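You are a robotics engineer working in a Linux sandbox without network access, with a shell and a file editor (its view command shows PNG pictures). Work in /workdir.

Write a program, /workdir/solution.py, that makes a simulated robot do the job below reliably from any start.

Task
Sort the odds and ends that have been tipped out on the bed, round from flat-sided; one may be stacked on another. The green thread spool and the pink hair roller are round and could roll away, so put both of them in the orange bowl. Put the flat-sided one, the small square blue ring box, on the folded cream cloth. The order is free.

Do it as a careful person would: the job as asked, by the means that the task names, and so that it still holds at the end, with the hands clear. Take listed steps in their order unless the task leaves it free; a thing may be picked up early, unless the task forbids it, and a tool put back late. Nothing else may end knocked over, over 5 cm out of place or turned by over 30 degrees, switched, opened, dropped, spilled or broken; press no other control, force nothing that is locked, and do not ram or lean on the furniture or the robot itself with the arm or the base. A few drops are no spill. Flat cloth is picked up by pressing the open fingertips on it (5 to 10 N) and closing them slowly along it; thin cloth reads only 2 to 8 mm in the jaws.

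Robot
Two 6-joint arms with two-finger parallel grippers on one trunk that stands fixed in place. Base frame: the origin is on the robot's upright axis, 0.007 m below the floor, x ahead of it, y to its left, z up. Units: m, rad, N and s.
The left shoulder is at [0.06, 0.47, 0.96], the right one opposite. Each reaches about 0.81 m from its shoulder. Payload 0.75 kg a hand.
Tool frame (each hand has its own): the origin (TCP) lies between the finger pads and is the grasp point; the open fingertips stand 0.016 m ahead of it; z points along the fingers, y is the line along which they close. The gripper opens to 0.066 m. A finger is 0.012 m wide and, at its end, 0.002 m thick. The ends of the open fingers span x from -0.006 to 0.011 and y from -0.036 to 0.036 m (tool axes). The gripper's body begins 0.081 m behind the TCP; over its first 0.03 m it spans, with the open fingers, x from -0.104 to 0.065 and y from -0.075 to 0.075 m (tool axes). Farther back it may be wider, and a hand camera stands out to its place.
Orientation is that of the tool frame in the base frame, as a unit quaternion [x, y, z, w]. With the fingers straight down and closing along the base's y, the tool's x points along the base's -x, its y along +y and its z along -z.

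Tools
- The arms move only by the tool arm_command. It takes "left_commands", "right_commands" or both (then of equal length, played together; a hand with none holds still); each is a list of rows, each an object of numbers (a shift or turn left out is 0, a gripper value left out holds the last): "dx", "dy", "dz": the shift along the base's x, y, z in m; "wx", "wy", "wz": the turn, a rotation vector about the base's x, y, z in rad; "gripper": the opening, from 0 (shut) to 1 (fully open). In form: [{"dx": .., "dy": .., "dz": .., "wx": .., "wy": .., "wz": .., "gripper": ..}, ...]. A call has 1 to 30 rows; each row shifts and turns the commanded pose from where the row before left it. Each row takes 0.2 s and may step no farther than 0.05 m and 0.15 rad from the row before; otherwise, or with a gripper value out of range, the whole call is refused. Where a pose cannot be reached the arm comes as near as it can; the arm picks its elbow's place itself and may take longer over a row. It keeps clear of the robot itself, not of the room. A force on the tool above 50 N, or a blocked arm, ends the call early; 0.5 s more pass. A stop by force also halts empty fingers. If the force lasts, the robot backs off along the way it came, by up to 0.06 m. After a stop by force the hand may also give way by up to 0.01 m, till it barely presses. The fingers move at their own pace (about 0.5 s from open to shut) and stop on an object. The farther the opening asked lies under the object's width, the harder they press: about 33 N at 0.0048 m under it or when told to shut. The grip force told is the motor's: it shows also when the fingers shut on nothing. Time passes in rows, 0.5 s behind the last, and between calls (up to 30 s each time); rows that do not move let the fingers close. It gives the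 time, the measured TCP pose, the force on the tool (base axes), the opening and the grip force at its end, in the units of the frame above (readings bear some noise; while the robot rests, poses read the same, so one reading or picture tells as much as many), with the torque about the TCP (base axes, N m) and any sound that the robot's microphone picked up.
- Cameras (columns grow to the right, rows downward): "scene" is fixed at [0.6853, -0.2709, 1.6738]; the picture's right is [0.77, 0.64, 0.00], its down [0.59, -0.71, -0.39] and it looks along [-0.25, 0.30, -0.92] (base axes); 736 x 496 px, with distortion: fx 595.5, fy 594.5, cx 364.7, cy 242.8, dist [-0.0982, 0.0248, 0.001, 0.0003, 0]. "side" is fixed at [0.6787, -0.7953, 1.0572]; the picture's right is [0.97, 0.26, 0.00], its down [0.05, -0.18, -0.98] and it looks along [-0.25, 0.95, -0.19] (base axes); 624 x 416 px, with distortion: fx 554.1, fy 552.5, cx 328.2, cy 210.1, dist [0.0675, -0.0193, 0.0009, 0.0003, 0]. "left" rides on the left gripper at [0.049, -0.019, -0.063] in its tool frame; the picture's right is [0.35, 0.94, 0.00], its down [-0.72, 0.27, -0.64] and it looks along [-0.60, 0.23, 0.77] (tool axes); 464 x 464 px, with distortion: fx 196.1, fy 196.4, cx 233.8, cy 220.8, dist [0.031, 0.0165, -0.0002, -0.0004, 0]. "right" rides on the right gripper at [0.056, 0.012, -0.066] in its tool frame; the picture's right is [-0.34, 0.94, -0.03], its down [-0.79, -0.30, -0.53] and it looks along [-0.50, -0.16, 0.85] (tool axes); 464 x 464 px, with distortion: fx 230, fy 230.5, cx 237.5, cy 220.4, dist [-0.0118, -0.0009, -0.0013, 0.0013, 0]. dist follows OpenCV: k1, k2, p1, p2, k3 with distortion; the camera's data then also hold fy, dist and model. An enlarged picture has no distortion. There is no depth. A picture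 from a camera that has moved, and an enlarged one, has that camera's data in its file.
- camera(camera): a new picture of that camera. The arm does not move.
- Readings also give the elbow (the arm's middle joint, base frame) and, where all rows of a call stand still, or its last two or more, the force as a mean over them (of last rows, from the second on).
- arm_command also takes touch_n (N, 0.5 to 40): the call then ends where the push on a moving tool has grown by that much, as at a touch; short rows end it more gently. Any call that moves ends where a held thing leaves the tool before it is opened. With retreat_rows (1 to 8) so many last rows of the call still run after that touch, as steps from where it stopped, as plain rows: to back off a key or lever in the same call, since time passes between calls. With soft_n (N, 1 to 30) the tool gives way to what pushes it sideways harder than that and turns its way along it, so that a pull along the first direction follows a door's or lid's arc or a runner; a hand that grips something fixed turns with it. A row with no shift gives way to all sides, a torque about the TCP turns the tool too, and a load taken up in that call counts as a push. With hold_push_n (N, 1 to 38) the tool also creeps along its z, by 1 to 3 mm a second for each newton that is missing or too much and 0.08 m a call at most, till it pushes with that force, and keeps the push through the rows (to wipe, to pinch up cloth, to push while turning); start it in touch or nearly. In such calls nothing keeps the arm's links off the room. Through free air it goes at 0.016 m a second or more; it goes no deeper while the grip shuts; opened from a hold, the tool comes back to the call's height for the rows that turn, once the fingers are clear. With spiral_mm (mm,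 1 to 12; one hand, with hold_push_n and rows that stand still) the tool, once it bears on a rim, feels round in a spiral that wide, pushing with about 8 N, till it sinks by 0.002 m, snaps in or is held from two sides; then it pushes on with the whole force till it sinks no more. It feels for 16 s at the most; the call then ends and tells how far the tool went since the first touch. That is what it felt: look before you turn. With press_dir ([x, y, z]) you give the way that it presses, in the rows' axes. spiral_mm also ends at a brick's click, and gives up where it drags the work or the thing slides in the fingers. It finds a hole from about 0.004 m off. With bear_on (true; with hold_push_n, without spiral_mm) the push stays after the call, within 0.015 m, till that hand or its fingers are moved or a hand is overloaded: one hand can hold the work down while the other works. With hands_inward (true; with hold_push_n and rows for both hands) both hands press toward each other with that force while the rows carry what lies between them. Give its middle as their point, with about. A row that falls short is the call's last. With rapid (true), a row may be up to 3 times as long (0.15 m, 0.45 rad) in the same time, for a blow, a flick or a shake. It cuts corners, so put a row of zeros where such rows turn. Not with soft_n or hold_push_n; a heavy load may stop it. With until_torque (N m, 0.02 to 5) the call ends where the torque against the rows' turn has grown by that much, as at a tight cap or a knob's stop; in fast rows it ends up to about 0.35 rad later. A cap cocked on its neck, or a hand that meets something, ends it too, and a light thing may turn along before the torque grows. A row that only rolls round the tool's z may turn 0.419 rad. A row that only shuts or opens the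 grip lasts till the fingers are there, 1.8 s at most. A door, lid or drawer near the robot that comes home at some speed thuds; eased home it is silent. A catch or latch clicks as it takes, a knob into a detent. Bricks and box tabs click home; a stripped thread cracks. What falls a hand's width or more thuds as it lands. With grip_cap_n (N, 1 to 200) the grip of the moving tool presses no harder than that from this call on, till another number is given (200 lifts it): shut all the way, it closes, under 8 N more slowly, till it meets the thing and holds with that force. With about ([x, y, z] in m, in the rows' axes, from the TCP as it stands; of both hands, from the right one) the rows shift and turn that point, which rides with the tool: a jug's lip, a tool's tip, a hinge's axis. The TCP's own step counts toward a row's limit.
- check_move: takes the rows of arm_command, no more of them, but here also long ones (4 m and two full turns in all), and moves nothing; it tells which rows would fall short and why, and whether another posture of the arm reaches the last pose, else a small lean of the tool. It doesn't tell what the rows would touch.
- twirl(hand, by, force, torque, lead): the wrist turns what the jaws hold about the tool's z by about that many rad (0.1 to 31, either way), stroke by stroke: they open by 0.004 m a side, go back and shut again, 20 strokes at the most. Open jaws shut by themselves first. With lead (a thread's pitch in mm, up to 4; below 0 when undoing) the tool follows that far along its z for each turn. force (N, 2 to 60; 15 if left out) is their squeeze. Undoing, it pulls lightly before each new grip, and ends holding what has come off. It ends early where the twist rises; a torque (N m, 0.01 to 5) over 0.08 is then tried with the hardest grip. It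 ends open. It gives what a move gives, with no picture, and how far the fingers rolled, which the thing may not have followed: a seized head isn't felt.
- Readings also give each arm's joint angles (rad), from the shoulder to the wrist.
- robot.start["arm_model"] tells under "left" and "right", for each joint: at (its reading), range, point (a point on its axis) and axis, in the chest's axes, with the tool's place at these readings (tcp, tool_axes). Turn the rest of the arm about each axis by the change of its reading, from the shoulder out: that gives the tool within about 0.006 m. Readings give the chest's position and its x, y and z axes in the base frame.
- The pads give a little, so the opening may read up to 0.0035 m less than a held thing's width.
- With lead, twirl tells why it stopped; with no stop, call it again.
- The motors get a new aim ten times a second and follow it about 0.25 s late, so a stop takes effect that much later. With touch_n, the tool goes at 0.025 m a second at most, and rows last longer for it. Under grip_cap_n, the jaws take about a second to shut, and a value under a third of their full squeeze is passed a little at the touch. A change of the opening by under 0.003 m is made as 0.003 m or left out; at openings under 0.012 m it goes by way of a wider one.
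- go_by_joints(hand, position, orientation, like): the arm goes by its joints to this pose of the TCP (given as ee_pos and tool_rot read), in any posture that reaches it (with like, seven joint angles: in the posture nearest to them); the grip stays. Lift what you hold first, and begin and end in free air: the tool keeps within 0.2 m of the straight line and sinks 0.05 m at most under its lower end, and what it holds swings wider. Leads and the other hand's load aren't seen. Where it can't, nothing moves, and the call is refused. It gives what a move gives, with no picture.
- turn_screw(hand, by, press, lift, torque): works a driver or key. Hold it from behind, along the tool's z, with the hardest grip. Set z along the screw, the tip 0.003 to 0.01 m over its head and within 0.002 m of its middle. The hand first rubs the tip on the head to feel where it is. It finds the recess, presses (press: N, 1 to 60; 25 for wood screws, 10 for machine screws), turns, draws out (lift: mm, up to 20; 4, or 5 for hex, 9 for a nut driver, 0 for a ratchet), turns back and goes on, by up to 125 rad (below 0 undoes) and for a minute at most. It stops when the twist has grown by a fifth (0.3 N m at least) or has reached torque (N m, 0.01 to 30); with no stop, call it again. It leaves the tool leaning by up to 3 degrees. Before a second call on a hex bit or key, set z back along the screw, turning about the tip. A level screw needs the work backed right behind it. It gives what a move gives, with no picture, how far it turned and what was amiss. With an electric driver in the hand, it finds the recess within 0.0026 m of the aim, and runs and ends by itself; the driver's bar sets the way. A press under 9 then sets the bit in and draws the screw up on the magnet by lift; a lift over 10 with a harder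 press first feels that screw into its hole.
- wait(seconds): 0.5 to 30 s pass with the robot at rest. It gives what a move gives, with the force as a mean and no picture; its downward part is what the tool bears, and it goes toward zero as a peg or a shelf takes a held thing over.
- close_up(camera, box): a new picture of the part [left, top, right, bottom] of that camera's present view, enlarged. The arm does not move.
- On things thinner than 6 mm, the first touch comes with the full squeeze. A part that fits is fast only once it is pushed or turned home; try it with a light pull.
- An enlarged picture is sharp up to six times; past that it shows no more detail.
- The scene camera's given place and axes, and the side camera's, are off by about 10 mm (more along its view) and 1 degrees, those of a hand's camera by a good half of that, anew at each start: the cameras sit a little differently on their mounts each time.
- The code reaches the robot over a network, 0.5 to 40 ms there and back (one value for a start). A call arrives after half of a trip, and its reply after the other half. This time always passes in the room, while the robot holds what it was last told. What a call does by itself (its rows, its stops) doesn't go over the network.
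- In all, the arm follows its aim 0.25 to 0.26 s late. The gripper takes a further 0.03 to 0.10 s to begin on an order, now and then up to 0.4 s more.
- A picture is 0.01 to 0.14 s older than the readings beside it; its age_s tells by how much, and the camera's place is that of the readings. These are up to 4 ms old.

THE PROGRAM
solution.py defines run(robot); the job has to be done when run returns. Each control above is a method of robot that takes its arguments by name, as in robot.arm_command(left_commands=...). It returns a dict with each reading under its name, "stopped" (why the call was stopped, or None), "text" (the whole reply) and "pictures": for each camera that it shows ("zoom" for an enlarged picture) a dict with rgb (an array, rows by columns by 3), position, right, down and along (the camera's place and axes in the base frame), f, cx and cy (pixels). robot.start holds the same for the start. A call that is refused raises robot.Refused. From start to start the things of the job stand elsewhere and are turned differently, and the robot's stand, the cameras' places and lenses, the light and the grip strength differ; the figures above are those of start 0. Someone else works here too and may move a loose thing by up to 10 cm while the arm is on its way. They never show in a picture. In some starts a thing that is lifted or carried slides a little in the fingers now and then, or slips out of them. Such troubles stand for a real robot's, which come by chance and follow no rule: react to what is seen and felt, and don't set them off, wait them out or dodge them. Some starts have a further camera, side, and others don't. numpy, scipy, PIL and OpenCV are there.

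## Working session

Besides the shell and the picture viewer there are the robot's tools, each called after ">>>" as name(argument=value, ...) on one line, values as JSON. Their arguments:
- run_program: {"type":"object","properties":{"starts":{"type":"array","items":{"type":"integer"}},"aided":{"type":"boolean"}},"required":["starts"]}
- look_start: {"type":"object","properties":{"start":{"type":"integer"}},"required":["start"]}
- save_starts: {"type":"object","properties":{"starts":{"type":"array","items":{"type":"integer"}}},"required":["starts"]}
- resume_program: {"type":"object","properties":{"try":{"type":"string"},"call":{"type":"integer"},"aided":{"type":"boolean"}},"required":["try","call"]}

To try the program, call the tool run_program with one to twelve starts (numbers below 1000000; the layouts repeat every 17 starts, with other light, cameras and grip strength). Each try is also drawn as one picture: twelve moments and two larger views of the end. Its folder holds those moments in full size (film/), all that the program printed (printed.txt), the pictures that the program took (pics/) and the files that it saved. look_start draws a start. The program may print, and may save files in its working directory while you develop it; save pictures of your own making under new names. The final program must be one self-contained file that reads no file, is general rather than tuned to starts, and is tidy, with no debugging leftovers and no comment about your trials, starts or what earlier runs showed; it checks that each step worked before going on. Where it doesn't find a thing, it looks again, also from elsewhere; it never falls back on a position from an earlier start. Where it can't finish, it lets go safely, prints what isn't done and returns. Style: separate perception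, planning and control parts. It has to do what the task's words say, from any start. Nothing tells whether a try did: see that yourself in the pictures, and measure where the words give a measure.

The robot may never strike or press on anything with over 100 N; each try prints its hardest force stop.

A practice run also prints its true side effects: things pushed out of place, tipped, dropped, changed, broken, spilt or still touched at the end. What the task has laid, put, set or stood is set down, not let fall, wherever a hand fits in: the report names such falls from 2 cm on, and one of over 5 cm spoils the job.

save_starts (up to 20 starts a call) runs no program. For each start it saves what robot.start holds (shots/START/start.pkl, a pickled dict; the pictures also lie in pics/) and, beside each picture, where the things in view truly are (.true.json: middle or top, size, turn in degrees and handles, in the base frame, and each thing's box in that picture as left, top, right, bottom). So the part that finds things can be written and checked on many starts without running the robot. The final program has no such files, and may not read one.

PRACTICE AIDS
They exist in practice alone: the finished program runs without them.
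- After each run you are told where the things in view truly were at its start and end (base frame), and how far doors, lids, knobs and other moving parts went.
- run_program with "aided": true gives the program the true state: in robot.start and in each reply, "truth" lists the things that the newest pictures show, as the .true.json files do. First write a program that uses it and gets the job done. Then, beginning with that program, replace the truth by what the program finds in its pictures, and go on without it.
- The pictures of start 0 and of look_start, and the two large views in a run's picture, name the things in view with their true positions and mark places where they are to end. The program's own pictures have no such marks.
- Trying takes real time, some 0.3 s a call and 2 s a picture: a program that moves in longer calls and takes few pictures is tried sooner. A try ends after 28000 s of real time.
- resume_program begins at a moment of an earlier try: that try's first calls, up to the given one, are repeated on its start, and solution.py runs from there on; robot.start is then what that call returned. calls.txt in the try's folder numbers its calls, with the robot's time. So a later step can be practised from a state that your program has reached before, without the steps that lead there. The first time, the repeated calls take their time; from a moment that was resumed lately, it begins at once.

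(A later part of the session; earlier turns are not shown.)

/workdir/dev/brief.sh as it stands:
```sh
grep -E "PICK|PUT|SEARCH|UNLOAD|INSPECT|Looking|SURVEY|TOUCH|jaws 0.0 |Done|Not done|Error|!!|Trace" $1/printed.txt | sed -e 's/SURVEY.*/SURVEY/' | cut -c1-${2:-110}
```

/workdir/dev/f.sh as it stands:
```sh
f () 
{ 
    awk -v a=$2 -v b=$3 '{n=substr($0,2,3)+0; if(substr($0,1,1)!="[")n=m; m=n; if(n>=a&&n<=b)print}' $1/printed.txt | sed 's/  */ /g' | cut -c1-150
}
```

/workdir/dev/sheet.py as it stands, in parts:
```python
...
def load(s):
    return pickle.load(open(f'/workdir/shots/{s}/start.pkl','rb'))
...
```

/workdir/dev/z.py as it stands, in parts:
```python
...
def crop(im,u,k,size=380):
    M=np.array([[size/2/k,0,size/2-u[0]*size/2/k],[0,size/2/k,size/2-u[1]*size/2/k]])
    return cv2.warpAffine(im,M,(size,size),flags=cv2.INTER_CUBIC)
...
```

```bash
cd /workdir && for s in 29 1 42; do echo == $s; sh dev/brief.sh runs/006_start$s; done
```

```text
== 29
[  9   6.3] SURVEY
[ 11  18.0] INSPECT right bowl
[ 15  22.0] PICK right thread spool 
[ 30  50.2]   jaws 0.0 0.0256 22.1
[ 31  51.5] PUT right bowl  
Looking again: stopped in row 8 (right hand): the force on the tool changed by as much as was asked; the comma
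[ 42  67.6] SURVEY
[ 42  67.6] PUT right bowl  
Looking again: stopped in row 10 (right hand): the force on the tool changed by as much as was asked; the comm
[ 46  79.9] PUT right   
[ 52  88.7] TOUCH tilt 10 axis [ 3.3  0.  99.9]
[ 54  91.3] TOUCHED True 1,2,8
[ 65 100.2] SURVEY
[ 65 100.2] INSPECT right bowl
[ 65 100.2] PICK right thread spool 
Looking again: stopped in row 5 (right hand): the force on the tool changed by as much as was asked; the comma
[ 79 122.9] SURVEY
[ 79 122.9] INSPECT right bowl
[ 79 122.9] PICK right hair roller 
[ 87 148.7]   jaws 0.0 0.0249 22.1
[ 88 150.1] PUT right bowl  
[ 94 164.6] TOUCH tilt 8 axis [95.5  1.1 29.7]
[ 98 168.9] TOUCHED True 2,0,-2
[109 177.4] SURVEY
[111 184.0] INSPECT left cloth
[116 188.3] PICK left ring box 
[125 202.4]   jaws 0.0 0.0515 22.5
[126 203.7] PUT left cloth  
[132 210.9] TOUCH tilt 42 axis [ -3.5 -11.5  99.3]
[138 217.3] TOUCHED True 0,-2,-10
[148 228.8] SURVEY
[148 228.8] INSPECT right bowl
[152 240.7] PICK right thread spool 
Looking again: stopped in row 4 (right hand): the force on the tool changed by as much as was asked; the comma
[166 266.4] SURVEY
[166 266.4] INSPECT right bowl
[166 266.4] PICK right thread spool 
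Looking again: stopped in row 6 (right hand): the force on the tool changed by as much as was asked; the comma
[180 302.7] SURVEY
[180 302.7] INSPECT right bowl
[180 302.7] PICK right thread spool 
Looking again: stopped in row 5 (right hand): the force on the tool changed by as much as was asked; the comma
[194 337.6] SURVEY
[194 337.6] INSPECT right bowl
[194 337.6] PICK right thread spool 
Looking again: stopped in row 4 (right hand): the force on the tool changed by as much as was asked; the comma
[208 372.4] SURVEY
Not done: the thread spool is not seen in its place (bowl).
== 1
[  8   6.4] SURVEY
[ 10  16.9] INSPECT right bowl
[ 14  21.0] PICK right thread spool 
[ 18  31.4]    !! right hand out of reach, approached as far as the arm can: row 1 (row 1: the arm is stretche
Looking again: the right hand does not get to where it is sent
[ 24  36.0] SURVEY
[ 24  36.0] INSPECT right bowl
[ 24  36.0] PICK right thread spool 
[ 34  64.5]   jaws 0.0 0.0257 22.9
[ 35  65.8] PUT right bowl  
[ 41  78.1] TOUCH tilt 12 axis [ 0.2 -8.6 99.6]
[ 45  83.0] TOUCHED True 3,0,0
[ 56  91.2] SURVEY
[ 56  91.2] INSPECT right bowl
[ 56  91.2] PICK right hair roller 
[ 64 128.3]   jaws 0.0 0.0254 22.3
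[ 65 129.6] PUT right bowl  
Looking again: stopped in row 9 (right hand): the force on the tool changed by as much as was asked; the comma
[ 74 143.7] SURVEY
[ 74 143.7] PUT right bowl  
Looking again: stopped in row 8 (right hand): the force on the tool changed by as much as was asked; the comma
[ 78 153.6] PUT right   
[ 84 162.7] TOUCH tilt 5 axis [-2.7 -2.5 99.9]
[ 88 167.1] TOUCHED True 1,1,-2
[ 99 175.6] SURVEY
[ 99 175.6] INSPECT right bowl
[ 99 175.6] PICK right hair roller 
[109 213.6]   jaws 0.0 0.0257 22.5
[110 214.9] PUT right bowl  
Looking again: stopped in row 7 (right hand): the force on the tool changed by as much as was asked; the comma
[119 227.9] SURVEY
[119 227.9] PUT right bowl  
Looking again: stopped in row 8 (right hand): the force on the tool changed by as much as was asked; the comma
[123 237.8] PUT right   
[129 247.2] TOUCH tilt 5 axis [ -1.7  -1.5 100. ]
[131 249.8] TOUCHED True 1,1,5
[142 258.9] SURVEY
[144 265.5] INSPECT left cloth
[149 269.7] PICK left ring box 
[158 283.0]   jaws 0.0 0.049 23.0
[159 284.4] PUT left cloth  
[165 291.7] TOUCH tilt 33 axis [-13.5  -3.5  99. ]
[172 299.9] TOUCHED True 1,-3,-14
[182 311.4] SURVEY
[182 311.4] INSPECT right bowl
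[186 323.5] PICK right hair roller 
[196 351.0]   jaws 0.0 0.0257 23.1
[197 352.3] PUT right bowl  
[203 362.5] TOUCH tilt 15 axis [-18.9  -8.6  97.8]
[206 366.8] TOUCHED True 3,-1,2
[217 375.9] SURVEY
Done: the spool and the roller are in the bowl, the ring box is on the cloth.
== 42
[ 15   5.9] SURVEY
[ 15   5.9] SEARCH right hair roller
[ 20  21.4] SEARCH right bowl
[ 23  36.5] SEARCH right thread spool
Looking again: no hand can take the thread spool to the bowl
[ 36  42.8] SURVEY
[ 36  42.8] SEARCH right hair roller
[ 39  55.0] INSPECT right bowl
[ 43  61.3] PICK right thread spool 
[ 52  80.4]   jaws 0.0 0.0256 25.7
[ 53  81.7] PUT right bowl  
[ 59  91.9] TOUCH tilt 14 axis [-2.4 -3.7 99.9]
[ 63  96.4] TOUCHED True 1,-1,-1
[ 80 104.5] SURVEY
[ 80 104.5] SEARCH right hair roller
[ 83 118.1] INSPECT right bowl
[ 83 118.1] PICK right hair roller 
Looking again: stopped in row 2 (right hand): the force on the tool changed by as much as was asked; the comma
[104 173.1] SURVEY
[104 173.1] SEARCH right hair roller
[107 186.1] INSPECT right bowl
[107 186.1] PICK right hair roller 
Looking again: stopped in row 3 (right hand): the force on the tool changed by as much as was asked; the comma
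[130 243.7] SURVEY
[130 243.7] INSPECT right cloth
[135 257.8] PICK right ring box 
[143 271.0]   jaws 0.0 0.0489 26.0
[144 272.3] PUT right cloth  
Looking again: stopped in row 1 (right hand): the force on the tool changed by as much as was asked; the comma
[160 282.4] SURVEY
[160 282.4] PUT right cloth  
[165 292.8] TOUCH tilt 34 axis [-17.7  -3.7  98.4]
[169 297.0] TOUCHED True -0,1,-3
[185 306.9] SURVEY
[185 306.9] INSPECT right bowl
[185 306.9] PICK right hair roller 
[195 357.7]   jaws 0.0 0.0246 26.3
[196 359.0] PUT right bowl  
[202 372.1] TOUCH tilt 9 axis [86.  50.7  5.4]
[206 377.6] TOUCHED True 1,1,-3
[222 385.9] SURVEY
[222 385.9] SEARCH right hair roller
Done: the spool and the roller are in the bowl, the ring box is on the cloth.
```

```bash
cd /workdir && . dev/f.sh; f runs/006_start29 15 72 | grep -v "see scene"; grep "Looking again" runs/006_start29/printed.txt | head -2
```

```text
[ 15 22.0] see right bowl q0.75 p 499,-319,721 z -8,-10,99 s1.00 err 1,2,-7 
[ 15 22.0] see right ng box q0.84 p 473,-78,718 z -8,2,100 s0.99 err 2,5,-8 
[ 15 22.0] see right roller q0.65 p 516,-219,699 z -56,82,-6 s1.00 err 2,5,-6 
[ 15 22.0] glance r -4,4,-3,-2,0,2 cpu 0.4
[ 15 22.0] PICK right thread spool 
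[ 16 23.5] jaws 0.047 0.0471 0.1
[ 16 23.5] plan right thread spool 0.7 tilt 11 q [ 48. 72. 32. -11. 80. -44.] cpu 4.4
[ 17 31.8] move r 459,-59,921 short 0,1,12 Fz 2.3 trim 2,2,8 o 0.0471
[ 18 31.8] see right spool q0.82 p 473,-75,769 z -7,1,100 s1.00 err 2,9,-4 
[ 18 31.8] see right ng box q0.84 p 473,-75,718 z -8,1,100 s0.99 err 2,8,-7 
[ 18 31.8] see right cloth q0.74 p 525,109,714 z -5,-5,100 s1.01 err 4,5,5 
[ 18 31.8] see right cork q0.96 p 573,-153,703 z -1,4,100 s0.99 err 3,8,-2 
[ 18 31.8] glance r -2,-0,-4,-2,0,1 cpu 0.4
[ 18 31.8] plan right thread spool 1.0 tilt 11 q [ 48. 73. 30. -10. 81. -44.] cpu 2.0
[ 19 36.6] move r 467,-72,834 short -2,-0,-4 Fz -1.3 trim 0,2,5 o 0.0471
[ 20 37.3] move r 467,-72,834 short 3,1,7 Fz 2.0 trim 2,3,11 o 0.0471
[ 21 38.0] move r 467,-72,834 short -1,1,-3 Fz -1.6 trim 1,3,8 o 0.0471
[ 22 38.0] see right spool q0.86 p 469,-78,769 z -6,2,100 s1.00 err -2,6,-4 
[ 22 38.0] see right ng box q0.77 p 468,-77,719 z -7,2,100 s0.99 err -3,5,-7 
[ 22 38.0] see right cloth q0.76 p 520,108,707 z -6,-4,100 s1.02 err -1,4,-2 
[ 22 38.0] see right cork q0.94 p 568,-156,700 z -3,4,100 s0.99 err -2,5,-5 
[ 22 38.0] glance r -0,2,-3,-2,2,2 cpu 0.3
[ 22 38.0] plan right thread spool 0.9 tilt 10 q [ 47. 73. 30. -9. 82. -44.] cpu 1.9
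[ 23 41.2] move r 465,-74,835 short -3,0,-4 Fz -2.1 trim -1,3,5 o 0.0471
[ 24 41.9] move r 465,-74,835 short 1,-1,-0 Fz 3.5 trim 0,2,5 o 0.0471
[ 25 41.9] see right spool q0.83 p 468,-78,769 z -6,2,100 s1.00 err -3,6,-4 
[ 25 41.9] see right ng box q0.79 p 467,-77,718 z -7,2,100 s0.99 err -4,5,-8 
[ 25 41.9] see right cloth q0.76 p 518,108,705 z -7,-4,100 s1.03 err -3,4,-4 
[ 25 41.9] see right cork q0.95 p 567,-157,698 z -4,3,100 s0.99 err -3,4,-7 
[ 25 41.9] glance r 0,2,-3,-2,2,2 cpu 0.4
[ 25 41.9] plan right thread spool 0.8 tilt 11 q [ 48. 72. 31. -10. 81. -44.] cpu 2.0
[ 26 47.1] move r 467,-74,784 short 2,1,0 Fz 5.3 trim 2,3,5 o 0.0471
[ 27 47.8] move r 467,-74,784 short 0,2,2 Fz 3.7 trim 2,4,7 o 0.0471
[ 28 48.5] move r 467,-74,784 short -1,-0,-1 Fz 1.6 trim 1,4,7 o 0.0471
[ 29 48.5] see right spool q0.87 p 469,-78,770 z -6,1,100 s1.00 err -2,6,-3 
[ 29 48.5] see right ng box q0.75 p 468,-77,719 z -7,1,100 s0.99 err -3,6,-6 
[ 29 48.5] see right cloth q0.74 p 519,108,706 z -8,-4,100 s1.03 err -2,4,-3 
[ 29 48.5] see right cork q0.86 p 568,-156,699 z -6,3,100 s0.98 err -2,5,-6 
[ 29 48.5] glance r 0,2,-3,-2,2,2 cpu 0.4
[ 30 50.2] jaws 0.0 0.0256 22.1
[ 31 51.5] move r 468,-74,810 short -2,-1,-2 Fz -7.6 trim -0,3,5 o 0.0256
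[ 31 51.5] PUT right bowl 
[ 32 51.5] see right ng box q0.81 p 468,-77,719 z -7,1,100 s0.99 err -3,6,-6 
[ 32 51.5] see right cork q0.90 p 568,-156,699 z -7,3,100 s0.98 err -2,5,-6 
[ 32 51.5] grip q0.81 1,0,16 16,-2,-99 was 1,0,15 15,-0,-99
[ 32 51.5] glance r 0,2,-3,-2,2,2 cpu 0.2
[ 33 53.2] move r 470,-73,847 short -1,-0,0 Fz -8.8 trim -1,3,5 o 0.0256
[ 34 56.9] move r 476,-330,847 short 2,-3,-5 Fz -3.8 trim 0,0,1 o 0.0256
[ 35 56.9] see right bowl q0.76 p 495,-318,724 z -7,-10,99 s1.00 err -3,3,-4 
[ 35 56.9] see right ng box q0.87 p 469,-77,719 z -7,1,100 s0.99 err -3,6,-7 
[ 35 56.9] grip q0.91 1,0,16 16,-1,-99 was 1,0,16 16,-2,-99
[ 35 56.9] glance r -1,1,-3,-1,2,3 cpu 0.2
Looking again: stopped in row 8 (right hand): the force on the tool changed by as much as was asked; the commanded pose now lies on the row's line, as
[ 37 63.9] move r 473,-332,847 short -4,-2,-7 Fz -8.2 trim -3,-2,-5 o 0.0256
[ 38 67.6] move r 470,-72,847 short 1,1,4 Fz -1.9 trim -2,-1,-2 o 0.0256
[ 42 67.6] SURVEY [ 3.9 -2.9 3.6 -0.3 -0. 0.2] cpu 1.6
[ 42 67.6] PUT right bowl 
[ 43 67.6] see right ng box q0.92 p 468,-77,720 z -9,-2,100 s0.99 err -3,6,-6 
[ 43 67.6] see right cork q0.94 p 568,-156,699 z -6,3,100 s0.98 err -2,5,-6 
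[ 43 67.6] grip q0.79 1,0,16 15,-1,-99 was 1,0,16 16,-1,-99
[ 43 67.6] glance r 0,1,-3,-2,1,2 cpu 0.2
[ 44 73.7] move r 476,-330,847 short -1,0,-6 Fz -3.3 trim -3,-1,-7 o 0.0256
[ 45 73.7] see right bowl q0.79 p 495,-318,724 z -8,-9,99 s1.00 err -3,3,-4 
[ 45 73.7] grip q0.89 1,0,16 16,-1,-99 was 1,0,16 15,-1,-99
[ 45 73.7] glance r -1,1,-4,-1,2,2 cpu 0.2
Looking again: stopped in row 10 (right hand): the force on the tool changed by as much as was asked; the commanded pose now lies on the row's line, a
[ 46 79.9] PUT right 
[ 47 79.9] see right bowl q0.91 p 496,-318,724 z -9,-9,99 s1.00 err -2,3,-4 
[ 47 79.9] grip q0.79 1,-0,16 16,-1,-99 was 1,0,16 16,-1,-99
[ 47 79.9] glance r -2,1,-4,-1,1,2 cpu 0.1
[ 48 81.7] move r 473,-331,843 short -3,-1,-1 Fz -9.6 trim -2,-1,-1 o 0.0256
[ 49 84.0] move r 437,-136,843 short -0,1,2 Fz -0.4 trim -2,-0,1 o 0.0256
[ 50 84.0] see right roller q0.68 p 513,-220,699 z -56,83,-3 s1.00 err -1,4,-6 
[ 50 84.0] grip q0.85 1,0,16 15,-2,-99 was 1,-0,16 16,-1,-99
[ 50 84.0] glance r -3,3,-1,-2,1,3 cpu 0.4
[ 51 88.7] move r 438,-137,758 short 1,2,-1 Fz 5.6 trim -2,1,0 o 0.0256
[ 52 88.7] see right roller q0.65 p 512,-219,699 z -55,83,-5 s1.00 err -2,5,-6 
[ 52 88.7] grip q0.81 1,0,16 15,-2,-99 was 1,0,16 15,-2,-99
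[ 52 88.7] glance r -1,0,-1,-1,1,3 cpu 0.3
[ 52 88.7] TOUCH tilt 10 axis [ 3.3 0. 99.9]
[ 53 90.4] move r 437,-136,746 short 1,-0,0 Fz 6.2 trim -1,1,0 o 0.0256
[ 54 91.3] move r 437,-136,738 short -1,-2,-8 Fz 15.0 trim -1,1,0 o 0.0256
[ 54 91.3] TOUCHED True 1,2,8
[ 55 92.6] jaws 0.047 0.0473 0.0
[ 56 94.5] move r 438,-135,787 short -1,-2,0 Fz -9.2 trim -2,-1,1 o 0.0473
[ 57 94.5] see right spool q0.81 p 433,-142,727 z -4,-11,99 s1.00 err -4,5,-3 
[ 57 94.5] see right ng box q0.79 p 468,-77,720 z -9,-2,100 s0.99 err -3,6,-6 
[ 57 94.5] see right roller q0.69 p 511,-218,701 z 54,-84,10 s1.00 err -3,6,-4 MOVED 
[ 57 94.5] glance r -1,0,-2,-1,1,3 cpu 0.6
[ 58 96.2] move r 440,-133,881 short -1,-1,1 Fz -8.2 trim -2,-1,1 o 0.0473
[ 59 99.3] move r 310,-470,1050 short -1,-2,-7 Fz -8.8 trim -3,-3,-4 o 0.0473
[ 60 100.2] jaws 0.066 0.0659 0.0
[ 60 100.2] jaws 0.066 0.0659 0.1
[ 65 100.2] SURVEY [ 4.9 -4. 3.9 -0.2 0.1 0.3] cpu 2.1
[ 65 100.2] plan right thread spool 0.3 tilt 5 q [ 41. 61. 62. 1. 61. -11.] cpu 2.0
[ 65 100.2] plan left thread spool inf cpu 0.0
[ 65 100.2] INSPECT right bowl
[ 65 100.2] PICK right thread spool 
[ 66 105.4] jaws 0.047 0.0471 0.1
[ 66 105.4] plan right thread spool 0.3 tilt 5 q [ 41. 61. 62. 1. 61. -11.] cpu 2.0
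[ 67 110.5] move r 443,-136,881 short 0,3,6 Fz -1.3 trim -3,-1,1 o 0.0471
[ 68 110.5] see right spool q0.98 p 434,-141,725 z -6,-11,99 s1.00 err -3,6,-5 
[ 68 110.5] see right ng box q0.81 p 469,-77,720 z -7,0,100 s0.99 err -3,6,-6 
[ 68 110.5] see right roller q0.76 p 513,-219,700 z -56,83,-3 s1.00 err -1,5,-5 
[ 68 110.5] glance r -1,1,-2,-2,1,3 cpu 0.4
[ 68 110.5] plan right thread spool 0.3 tilt 5 q [ 41. 61. 62. 0. 61. -10.] cpu 1.0
[ 69 114.0] move r 436,-140,791 short 2,2,-1 Fz 5.5 trim -1,1,-0 o 0.0471
[ 70 114.0] see right spool q0.81 p 434,-141,725 z -6,-10,99 s1.00 err -3,6,-5 
[ 70 114.0] see right ng box q0.88 p 469,-77,720 z -7,0,100 s0.99 err -3,6,-5 
[ 70 114.0] see right roller q0.63 p 513,-219,701 z -56,83,-3 s1.00 err -1,5,-4 
[ 70 114.0] glance r -1,1,-3,-2,1,3 cpu 0.5
[ 70 114.0] plan right thread spool 0.3 tilt 5 q [ 41. 61. 62. 0. 61. -10.] cpu 1.0
Looking again: stopped in row 5 (right hand): the force on the tool changed by as much as was asked; the commanded pose now lies on the row's line, as
[ 72 118.9] move r 433,-142,881 short -6,-4,-8 Fz -8.7 trim -5,-3,-6 o 0.0471
Looking again: stopped in row 8 (right hand): the force on the tool changed by as much as was asked; the commanded pose now lies on the row's line, as far along as the tool got
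Looking again: stopped in row 10 (right hand): the force on the tool changed by as much as was asked; the commanded pose now lies on the row's line, as far along as the tool got
```

```bash
cd /workdir && cat > dev/stops.py <<'E'
import pickle,sys,glob
import numpy as np
for d in sys.argv[1:]:
    log,_=pickle.load(open(d+'/log.pkl','rb'))
    prev=None
    for n,(name,kw,rep) in enumerate(log):
        if name=='arm_command':
            h='left' if 'left_commands' in kw else 'right'
            if rep['stopped'] or ('touch_n' in kw and '-a' in sys.argv[0:1]):
                rows=kw[h+'_commands']
                print(d[-7:],n,h[0],len(rows),'sum dz %.0f'%(1000*sum(r.get('dz',0) for r in rows)),'moved',((np.array(rep[h+'_ee_pos'])-prev[h+'_ee_pos'])*1000).round(),'F0',prev[h+'_ft_force'],'F1',rep[h+'_ft_force'],str(rep['stopped'])[11:17],str(rep['stopped'])[31:80])
            prev=rep
        elif name=='start': prev=rep
E
python dev/stops.py runs/006_start*; python - <<'E'
import pickle
log,_=pickle.load(open('/workdir/runs/006_start29/log.pkl','rb'))
print(log[71][2]['text'])
E
```

```text
_start1 70 r 9 sum dz -114 moved [-13.   1. -93.] F0 [14.0, 4.3, -5.0] F1 [5.4, 3.1, -5.0] row 9  the force on the tool changed by as much as was a
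_start1 78 r 9 sum dz -114 moved [-10.  -3. -89.] F0 [13.5, 5.4, -3.6] F1 [7.0, 2.5, -4.0] row 8  the force on the tool changed by as much as was a
_start1 115 r 9 sum dz -115 moved [ -7.  -2. -74.] F0 [19.1, 6.6, -3.5] F1 [10.7, 4.0, -4.7] row 7  the force on the tool changed by as much as was a
_start1 123 r 8 sum dz -109 moved [-11.  -2. -88.] F0 [19.0, 7.3, -3.8] F1 [8.3, 2.1, -3.7] row 8  the force on the tool changed by as much as was a
start13 58 r 6 sum dz -43 moved [ -0.   1. -25.] F0 [2.2, 0.6, 5.1] F1 [-5.4, -4.0, -2.8] row 4  the force on the tool changed by as much as was a
start29 36 r 9 sum dz -121 moved [  0.  -4. -95.] F0 [19.1, 6.2, -3.8] F1 [11.4, 3.5, -4.4] row 8  the force on the tool changed by as much as was a
start29 46 r 10 sum dz -121 moved [  -3.   -2. -108.] F0 [19.0, 7.0, -3.3] F1 [5.5, 1.9, -1.6] row 10  the force on the tool changed by as much as was 
start29 71 r 7 sum dz -46 moved [ -1.  -1. -32.] F0 [4.1, 3.0, 5.5] F1 [-1.0, -3.1, -2.7] row 5  the force on the tool changed by as much as was a
start29 158 r 7 sum dz -46 moved [ -1.  -1. -17.] F0 [4.2, 3.5, 5.5] F1 [12.5, 11.2, -3.4] row 4  the force on the tool changed by as much as was a
start29 172 r 7 sum dz -46 moved [ -2.  -2. -41.] F0 [5.0, 3.5, 4.9] F1 [-7.7, -6.6, -2.2] row 6  the force on the tool changed by as much as was a
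start29 186 r 7 sum dz -46 moved [ -2.  -1. -32.] F0 [4.6, 4.1, 5.1] F1 [-11.0, -10.3, -0.9] row 5  the force on the tool changed by as much as was a
start29 200 r 7 sum dz -46 moved [ -2.  -1. -21.] F0 [4.2, 3.0, 6.1] F1 [-4.6, -4.7, -2.2] row 4  the force on the tool changed by as much as was a
start42 90 r 7 sum dz -71 moved [-0.  2. -4.] F0 [-2.8, -1.8, -7.4] F1 [8.0, 3.3, -2.5] row 2  the force on the tool changed by as much as was a
start42 115 r 8 sum dz -64 moved [ 1.  1. -4.] F0 [16.5, 7.8, -8.2] F1 [9.3, 4.5, -5.0] row 3  the force on the tool changed by as much as was a
start42 149 r 4 sum dz 18 moved [2. 2. 2.] F0 [-17.1, -22.8, 5.4] F1 [11.5, 13.6, -0.6] row 1  the force on the tool changed by as much as was a
start44 33 r 9 sum dz -99 moved [ -0.  -4. -68.] F0 [-26.3, -17.5, 0.0] F1 [-16.1, -11.5, -2.3] row 7  the force on the tool changed by as much as was a
start44 43 r 9 sum dz -100 moved [ -5.  -6. -86.] F0 [-12.2, -7.8, 2.7] F1 [-1.1, -0.3, -3.4] row 7  the force on the tool changed by as much as was a
start44 48 r 8 sum dz -106 moved [ -4.  -1. -56.] F0 [16.1, 23.6, -4.2] F1 [10.8, 17.5, -2.2] row 5  the force on the tool changed by as much as was a
start44 98 r 9 sum dz -97 moved [ 0.  1. -7.] F0 [-26.2, -15.3, -0.1] F1 [-4.2, -1.9, -2.4] row 3  the force on the tool changed by as much as was a
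start44 198 l 7 sum dz -50 moved [  1.   3. -38.] F0 [-14.2, 14.3, 3.4] F1 [6.2, -5.6, -5.0] row 6  he force on the tool changed by as much as was as
start44 223 l 7 sum dz -45 moved [  0.   2. -21.] F0 [2.4, -3.5, 4.8] F1 [4.6, -4.4, -3.9] row 4  he force on the tool changed by as much as was as
start44 362 l 7 sum dz -44 moved [-0.  2. -9.] F0 [3.2, -4.7, 5.5] F1 [10.3, -11.5, -2.7] row 3  he force on the tool changed by as much as was as
start44 387 l 7 sum dz -47 moved [  3.   6. -48.] F0 [2.1, -2.1, 4.7] F1 [5.4, -4.7, -2.6] row 7  he force on the tool changed by as much as was as
_start8 23 r 7 sum dz -71 moved [-4. -0. -9.] F0 [26.0, 18.4, -3.3] F1 [-13.1, -10.0, -3.3] row 3  the force on the tool changed by as much as was a
_start8 36 r 7 sum dz -74 moved [  1.  -7. -29.] F0 [21.3, 21.5, -3.5] F1 [8.3, 7.6, -3.8] row 4  the force on the tool changed by as much as was a
_start8 83 r 7 sum dz -76 moved [-1. -2. -4.] F0 [23.6, 24.1, -2.3] F1 [-13.2, -12.1, -2.0] row 1  the force on the tool changed by as much as was a
time: 117.5
left_ee_pos: [0.3111, 0.4709, 1.0589]
left_tool_rot: [-0.004, 1.0, -0.008, 0.004]
left_ft_force: [-4.7, 0.3, -3.6]
left_ft_torque: [-0.1, -0.26, -0.01]
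left_opening: 0.0659
left_finger_force: 0.0
left_joint angles: [-0.016, -0.361, 0.0, 1.943, 0.016, 1.553, -0.009]
left_elbow: [0.0101, 0.4691, 1.2619]
right_ee_pos: [0.4341, -0.1434, 0.7616]
right_tool_rot: [-0.412, 0.91, -0.001, -0.037]
right_ft_force: [-1.0, -3.1, -2.7]
right_ft_torque: [0.31, -0.21, -0.03]
right_opening: 0.0471
right_finger_force: 0.1
right_joint angles: [0.71, 0.813, 0.0, 1.33, 0.021, 1.072, -0.152]
right_elbow: [0.256, -0.3009, 1.1229]
right joints allow a turn about the tool's z of: [3.142, -2.793]
chest position: [0.0001, -0.0001, 0.96]
chest axes: [[1.0, 0.0, 0.0], [0.0, 1.0, 0.0], [0.0, 0.0, 1.0]]
stopped in row 5 (right hand): the force on the tool changed by as much as was asked; the commanded pose now lies on the row's line, as far along as the tool got
```

```bash
cd /workdir && sh dev/brief.sh runs/006_start44 90 | head -90
```

```text
[  8   6.2] SURVEY
[ 10  17.2] INSPECT right bowl
[ 14  22.1] PICK right thread spool 
[ 27  53.4]   jaws 0.0 0.0256 24.7
[ 28  54.7] PUT right bowl  
Looking again: stopped in row 7 (right hand): the force on the tool changed by as much as 
[ 39  68.0] SURVEY
[ 39  68.0] PUT right bowl  
Looking again: stopped in row 7 (right hand): the force on the tool changed by as much as 
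[ 43  78.7] PUT right   
Looking again: stopped in row 5 (right hand): the force on the tool changed by as much as 
[ 48  88.0] TOUCH tilt 20 axis [ 2.8  4.5 99.9]
[ 50  90.7] TOUCHED True -2,-3,5
[ 51  92.3]    !! heard: thud
[ 67  99.8] SURVEY
[ 67  99.8] SEARCH right thread spool
[ 70 119.9] INSPECT right bowl
[ 70 119.9] PICK right hair roller 
[ 78 161.9]   jaws 0.0 0.0259 22.9
[ 79 163.3] PUT right bowl  
Looking again: the right hand has no way to set the hair roller down
[ 94 171.3] SURVEY
[ 94 171.3] PUT right bowl  
Looking again: stopped in row 3 (right hand): the force on the tool changed by as much as 
[ 98 182.3] PUT right   
[104 190.9] TOUCH tilt 20 axis [  0.8   1.2 100. ]
[106 193.8] TOUCHED True 4,0,6
[123 203.6] SURVEY
[123 203.6] SEARCH right thread spool
[128 229.5] INSPECT right bowl
[133 244.3] PICK right thread spool 
Looking again: the thread spool is not where it was
[154 285.6] SURVEY
[154 285.6] SEARCH right thread spool
[159 309.7] SEARCH right bowl
[163 326.0] SEARCH left hair roller
Looking again: no hand can take the hair roller to the bowl
[180 335.5] SURVEY
[180 335.5] SEARCH right thread spool
[185 359.6] INSPECT left cloth
[190 364.2] PICK left ring box 
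Looking again: stopped in row 6 (left hand): the force on the tool changed by as much as w
[212 380.6] SURVEY
[212 380.6] SEARCH right thread spool
[217 403.2] INSPECT left cloth
[217 403.2] PICK left ring box 
Looking again: stopped in row 4 (left hand): the force on the tool changed by as much as w
[237 418.6] SURVEY
[237 418.6] SEARCH right thread spool
[243 443.6] INSPECT right bowl
[243 443.6] PICK right thread spool 
Looking again: the thread spool is not where it was
[271 541.4] SURVEY
[271 541.4] SEARCH right thread spool
[276 565.2] INSPECT right bowl
[276 565.2] PICK right thread spool 
Looking again: the thread spool is not where it was
[302 659.5] SURVEY
[302 659.5] SEARCH right thread spool
[309 687.1] INSPECT right bowl
[313 699.1] PICK right hair roller 
Looking again: the right hand has no way to take the hair roller
[329 722.0] SURVEY
[329 722.0] SEARCH right thread spool
[332 739.9] SEARCH right bowl
[336 756.8] SEARCH left hair roller
Looking again: no hand can take the hair roller to the bowl
[351 764.5] SURVEY
[351 764.5] SEARCH right thread spool
[356 789.3] INSPECT left cloth
[356 789.3] PICK left ring box 
Looking again: stopped in row 3 (left hand): the force on the tool changed by as much as w
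[376 804.6] SURVEY
[376 804.6] SEARCH right thread spool
[381 830.3] INSPECT left cloth
[381 830.3] PICK left ring box 
Looking again: stopped in row 7 (left hand): the force on the tool changed by as much as w
[401 847.4] SURVEY
[401 847.4] SEARCH right thread spool
[406 872.3] INSPECT right bowl
[411 887.7] PICK right thread spool 
Looking again: the thread spool is not where it was
[434 943.5] SURVEY
[434 943.5] SEARCH right thread spool
[439 968.3] INSPECT right bowl
[439 968.3] PICK right thread spool 
Looking again: the thread spool is not where it was
[458 1023.1] SURVEY
[458 1023.1] SEARCH right thread spool
[463 1047.2] SEARCH right bowl
```

```bash
cd /workdir && ls runs/006_start44 runs/006_start44/film; ls shots/44 shots/44/pics 2>/dev/null; ls runs/*.png | head
```

```text
runs/006_start44:
calls.txt
film
film.png
log.pkl
pics
printed.txt
solution.py

runs/006_start44/film:
00_0s.png
01_49s.png
02_100s.png
03_171s.png
04_256s.png
05_381s.png
06_541s.png
07_660s.png
08_765s.png
09_899s.png
10_1071s.png
11_1227s.png
shots/44:
pics
start.pkl

shots/44/pics:
000_left.json
000_left.png
000_left.true.json
000_right.json
000_right.png
000_right.true.json
000_scene.json
000_scene.png
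000_scene.true.json
000_side.json
000_side.png
000_side.true.jsonls: cannot access 'runs/*.png': No such file or directory
```

View /workdir/runs/006_start44/film.png

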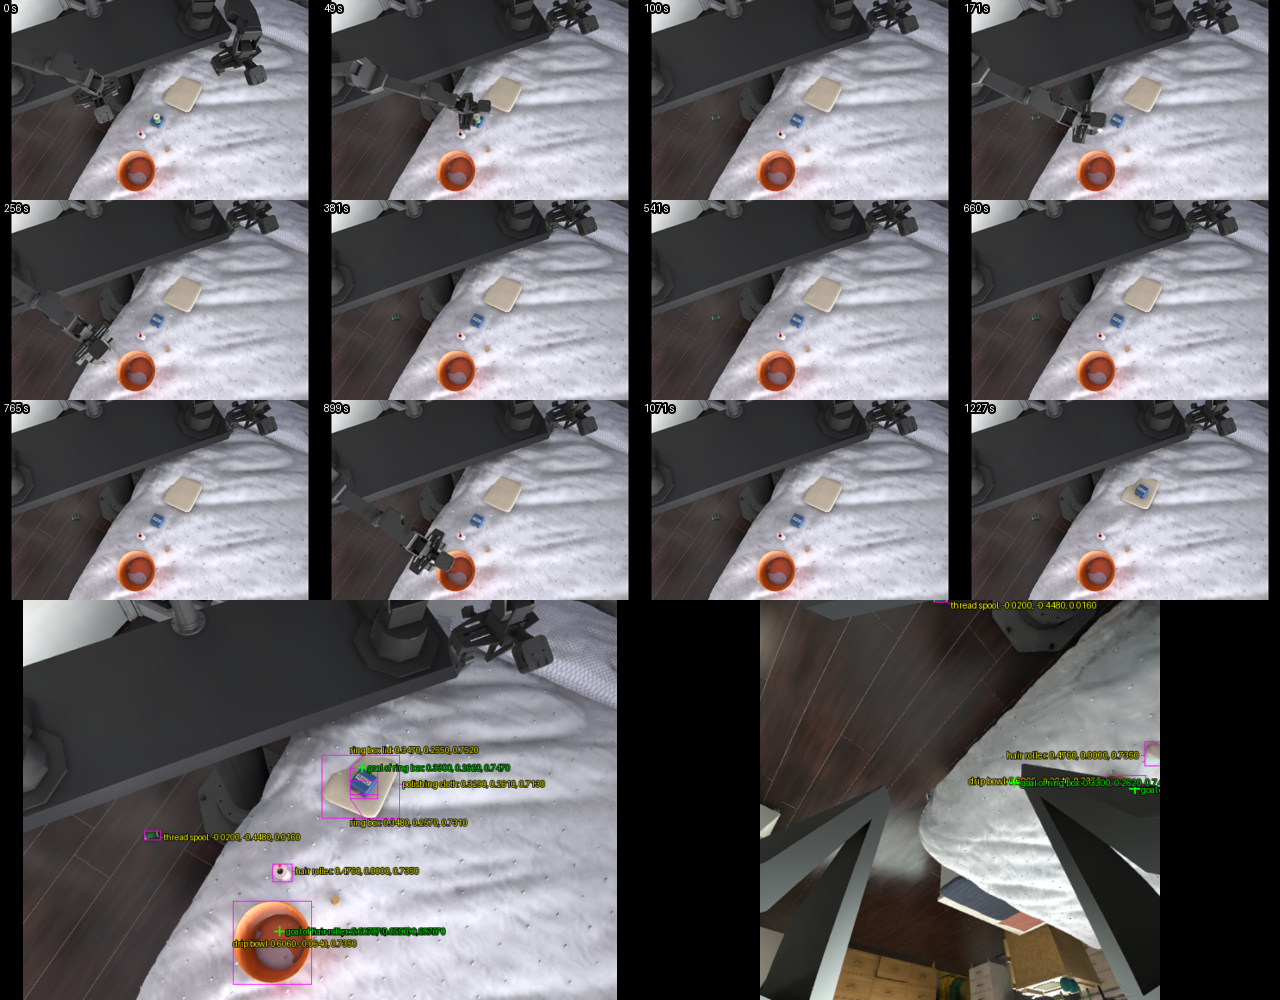

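```bash
cd /workdir && . dev/f.sh; f runs/006_start44 8 16 | grep -v "see"; f runs/006_start44 27 56 | grep -v "see scene" | grep -v -E "cloth|cork|ng box"
```

```text
[ 8 6.2] SURVEY [-0. 0. -0. 0. 0. 0.] cpu 3.4
[ 8 6.2] plan right thread spool 19.7 tilt 35 q [56. 70. 41. -6. 34. 5.] cpu 3.7
[ 8 6.2] plan left thread spool inf cpu 0.6
[ 9 17.2] move r 337,-78,975 short 1,2,3 Fz -5.0 trim -1,0,-4 o 0.066
[ 10 17.2] cal right True [(0.97, array([ 45.3, 10. , -65.4])), (0.92, array([ 45.4, 9.7, -65.3]))]
[ 10 17.2] INSPECT right bowl
[ 11 20.1] move r 553,-120,983 short -2,-2,5 Fz -7.2 trim -3,-1,-0 o 0.066
[ 12 20.1] glance r 5,-3,1,1,1,2 cpu 0.7
[ 13 22.1] move r 570,-98,885 short 5,1,4 Fz 5.3 trim 1,-1,3 o 0.066
[ 14 22.1] glance r 6,-4,-0,1,2,2 cpu 0.3
[ 14 22.1] PICK right thread spool 
[ 15 23.4] jaws 0.047 0.0467 0.1
[ 15 23.4] plan right thread spool 19.1 tilt 35 q [ 55. 70. 40. 5. 34. -13.] cpu 3.1
[ 16 28.4] move r 414,52,917 short -2,0,3 Fz -1.5 trim -1,-0,5 o 0.0467
[ 27 53.4] jaws 0.0 0.0256 24.7
[ 28 54.7] move r 440,96,820 short -2,1,-0 Fz -7.8 trim -1,3,4 o 0.0256
[ 28 54.7] PUT right bowl 
[ 29 54.7] grip q0.82 6,-0,14 -38,1,-93 was 6,0,14 -37,0,-93
[ 29 54.7] glance r 7,-3,-1,-0,3,1 cpu 0.3
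[ 30 56.5] move r 442,95,856 short 0,-1,-0 Fz -9.4 trim -1,3,4 o 0.0256
[ 31 59.5] move r 602,-73,856 short 4,-1,0 Fz 0.0 trim 2,2,4 o 0.0256
[ 32 59.5] see right bowl q0.94 p 607,-61,736 z 0,-10,100 s0.99 err 1,3,1 
[ 32 59.5] grip q0.78 7,0,15 -38,-0,-92 was 6,-0,14 -38,1,-93
[ 32 59.5] glance r 7,-1,1,0,3,2 cpu 0.2
Looking again: stopped in row 7 (right hand): the force on the tool changed by as much as was asked; the commanded pose now lies on the row's line, as
[ 34 65.0] move r 597,-74,855 short -5,-4,-9 Fz -8.7 trim -4,-3,-7 o 0.0256
[ 35 68.0] move r 442,95,855 short -1,2,-3 Fz -0.8 trim -5,-2,-9 o 0.0256
[ 39 68.0] SURVEY [-5.1 0.1 -3.6 0.6 0.8 -0.1] cpu 1.5
[ 39 68.0] PUT right bowl 
[ 40 68.0] grip q0.73 8,0,17 -39,-0,-92 was 7,0,15 -38,-0,-92
[ 40 68.0] glance r 6,-2,0,-0,3,2 cpu 0.5
[ 41 73.7] move r 601,-72,860 short -1,-1,-1 Fz 2.7 trim -6,-2,-11 o 0.0256
[ 42 73.7] see right bowl q0.93 p 606,-60,736 z 0,-10,100 s0.99 err -0,4,1 
[ 42 73.7] grip q0.79 8,0,17 -38,-0,-92 was 8,0,17 -39,-0,-92
[ 42 73.7] glance r 5,-0,1,0,3,2 cpu 0.2
Looking again: stopped in row 7 (right hand): the force on the tool changed by as much as was asked; the commanded pose now lies on the row's line, as
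[ 43 78.7] PUT right 
[ 44 78.7] grip q0.58 8,-0,18 -38,0,-93 was 8,0,17 -38,-0,-92
[ 44 78.7] glance r 5,-0,1,0,3,2 cpu 0.3
[ 45 80.7] move r 596,-76,857 short -4,-5,-11 Fz -8.6 trim -3,-4,-9 o 0.0256
[ 46 83.4] move r 403,39,857 short -1,2,-4 Fz -4.2 trim -4,-2,-12 o 0.0256
[ 47 83.4] see right roller q0.69 p 470,10,734 z 3,-11,99 s1.00 err 0,7,-2 
[ 47 83.4] grip q0.73 9,0,19 -39,-0,-92 was 8,-0,18 -38,0,-93
[ 47 83.4] glance r 3,-2,-1,1,2,1 cpu 0.7
Looking again: stopped in row 5 (right hand): the force on the tool changed by as much as was asked; the commanded pose now lies on the row's line, as
[ 48 88.0] TOUCH tilt 20 axis [ 2.8 4.5 99.9]
[ 49 89.2] move r 398,33,811 short -3,-4,-11 Fz -9.6 trim -2,-3,-9 o 0.0256
[ 50 90.7] move r 398,33,803 short 2,3,-5 Fz 3.4 trim -2,-3,-9 o 0.0256
[ 50 90.7] TOUCHED True -2,-3,5
[ 51 92.3] !! heard: thud
[ 51 92.3] jaws 0.047 0.0466 0.0
[ 52 94.2] move r 395,30,858 short -1,-2,-4 Fz -9.5 trim -3,-5,-12 o 0.0466
[ 53 95.0] move r 396,32,892 short -0,-1,-0 Fz -8.3 trim -3,-5,-12 o 0.0466
[ 54 98.9] move r 310,-470,1050 short -2,-1,-11 Fz -8.9 trim -5,-6,-20 o 0.0466
[ 55 99.8] jaws 0.066 0.0656 0.1
[ 55 99.8] jaws 0.066 0.066 0.1
```

```bash
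cd /workdir && for s in 1 3 8 9 13 29 42 44; do echo == $s; awk '/TOUCH tilt/{on=1; printf "%s ", $0; printf "\n    "; next} /TOUCHED/{on=0; print $4,$5; next} on&&/move/{for(i=1;i<=NF;i++){if($i=="short")printf "%s/", $(i+1); if($i=="Fz")printf "%s  ", $(i+1)}}' runs/006_start$s/printed.txt | sed 's/  */ /g' | tr -d '\n' | sed 's/\[ *\([0-9]*\) *[0-9.]*\] TOUCH/\n\1/g; s/axis \[[^]]*\]//g'; echo; done
```

```text
== 1

41 tilt 12   1,1,-0/4.5 -2,0,-1/6.2 -3,-0,-4/14.5 -3,-0,-8/18.7 TOUCHED True
84 tilt 5   0,1,-1/4.8 -0,0,0/5.4 -0,0,-2/8.8 -1,-1,-6/13.4 TOUCHED True
129 tilt 5   -0,-0,0/5.4 -1,-1,-5/12.5 True 1,1,5
165 tilt 33   1,1,0/6.8 2,0,1/7.0 2,0,0/7.1 0,1,-2/8.7 -0,2,-4/7.0 -0,2,-4/7.6 -1,3,-6/16.5 True 1,-3,-14
203 tilt 15   1,1,-1/6.1 -2,1,-2/8.0 -3,1,-6/13.4 True 3,-1,2
== 3

29 tilt 15   0,0,-0/5.9 1,-0,-0/5.4 1,-0,-2/10.6 1,-0,-6/22.4 TOUCHED True
61 tilt 7   1,-1,0/6.5 -2,-1,-1/9.8 -3,-1,-4/17.7 -4,-1,-8/24.4 TOUCHED True
94 tilt 21   -1,-0,-1/5.3 -0,1,-1/3.9 -0,1,1/4.7 0,-1,-3/11.2 -0,-1,-4/6.2 -1,-2,-6/6.5 True 1,2,-10
== 8

61 tilt 6   1,-0,-1/6.0 -1,-1,-0/6.9 -1,-1,-3/16.3 -2,-1,-6/21.1 TOUCHED True
112 tilt 23   0,0,0/5.9 1,1,2/5.8 -0,1,-2/16.5 -2,-1,-6/23.7 True 2,1,-2
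146 tilt 31   0,-0,-0/6.3 -1,-2,-4/5.9 -1,-2,-4/5.6 0,-1,-4/7.8 1,-1,-6/9.3 True -1,1,-6
== 9

56 tilt 10   -4,1,-2/5.5 2,1,2/4.9 1,1,-1/11.7 1,1,-5/19.4 TOUCHED True
87 tilt 10   -3,-1,-1/5.3 2,0,1/5.5 1,-0,1/6.5 0,-0,-3/12.6 -0,-0,-7/19.9 TOUCHED True
121 tilt 26   0,-2,-1/3.7 2,0,1/5.6 -2,2,0/5.8 -1,2,1/5.5 -2,1,-1/4.8 -2,1,-1/4.9 -2,-0,-4/9.8 -2,0,-6/11.0 True 2,-0,-18
== 13

37 tilt 9   2,-0,1/5.1 -0,1,-1/7.7 -1,1,-4/15.5 -1,1,-8/22.1 TOUCHED True
83 tilt 13   2,-1,0/5.4 0,2,-1/6.1 -2,0,-5/12.4 -5,-1,-9/11.0 TOUCHED True
125 tilt 24   -2,0,-3/5.5 1,-0,0/4.5 -1,2,-2/7.7 -2,3,-5/9.2 True 2,-3,-3
== 29

52 tilt 10   1,-0,0/6.2 -1,-2,-8/15.0 TOUCHED True
94 tilt 8   1,2,0/5.3 0,0,-0/5.9 -1,-0,-2/10.9 -2,-0,-6/16.0 TOUCHED True
132 tilt 42   -1,-0,-1/6.2 -1,-0,-1/6.0 -2,-1,-0/4.2 1,1,-0/7.9 0,2,-3/9.1 -0,2,-6/11.0 True 0,-2,-10
== 42

59 tilt 14   2,-1,0/5.6 -0,1,0/7.2 -0,1,-3/14.3 -1,1,-7/22.4 TOUCHED True
165 tilt 34   -0,-1,-0/5.4 -1,-1,-2/6.7 -0,-1,-3/6.7 0,-1,-5/11.1 True -0,1,-3
202 tilt 9   -1,0,1/4.7 -1,-1,-1/7.5 -1,-1,-3/12.6 -1,-1,-5/17.3 True 1,1,-3
== 44

48 tilt 20   -3,-4,-11/-9.6 2,3,-5/3.4 TOUCHED True
104 tilt 20   -1,2,-2/5.9 -4,-0,-6/9.8 True 4,0,6
526 tilt 6   2,-1,0/5.9 -3,1,-1/5.5 -2,1,-1/6.2 -2,0,-1/4.6 -1,0,-2/6.2 -1,1,-3/4.9 -1,1,-4/15.3 -0,1,-4/20.2 False 0,-1,-20
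551 tilt 7   -0,-1,-1/6.5 -1,-1,-2/5.8 -1,0,-1/6.3 -0,1,-1/6.2 -1,1,-2/5.3 -1,1,-3/3.3 -1,2,-4/16.6 -3,3,-6/15.5 True 3,-3,-18
```

```bash
cd /workdir && sh dev/brief.sh runs/006_start44 90 | tail -22; python - <<'E'
from PIL import Image
a=Image.open('/workdir/runs/006_start44/film/10_1071s.png');b=Image.open('/workdir/runs/006_start44/film/11_1227s.png')
print(a.size)
box=(350,160,510,300)
o=Image.new('RGB',(960,420))
o.paste(a.crop(box).resize((480,420),Image.BICUBIC),(0,0));o.paste(b.crop(box).resize((480,420),Image.BICUBIC),(480,0));o.save('/workdir/view/a.png')
E
```

```text
[482 1071.1] SURVEY
[482 1071.1] SEARCH right thread spool
[487 1094.7] SEARCH right bowl
[490 1110.3] SEARCH left hair roller
Looking again: no hand can take the hair roller to the bowl
[505 1117.8] SURVEY
[505 1117.8] SEARCH right thread spool
[510 1142.3] INSPECT left cloth
[510 1142.3] PICK left ring box 
[519 1156.1]   jaws 0.0 0.049 23.7
[520 1157.5] PUT left cloth  
[526 1163.0] TOUCH tilt 6 axis [ -0.9 -18.3  98.3]
[534 1171.6] TOUCHED False 0,-1,-20
Looking again: the ring box has not touched down where it should
[546 1175.1] SURVEY
[546 1175.1] PUT left cloth  
[551 1185.2] TOUCH tilt 7 axis [ -3.6 -13.5  99. ]
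[559 1194.1] TOUCHED True 3,-3,-18
[576 1204.0] SURVEY
[576 1204.0] SEARCH right thread spool
Not done: the thread spool is not seen in its place (bowl).
Not done: the hair roller is not seen in its place (bowl).
(640, 400)
```

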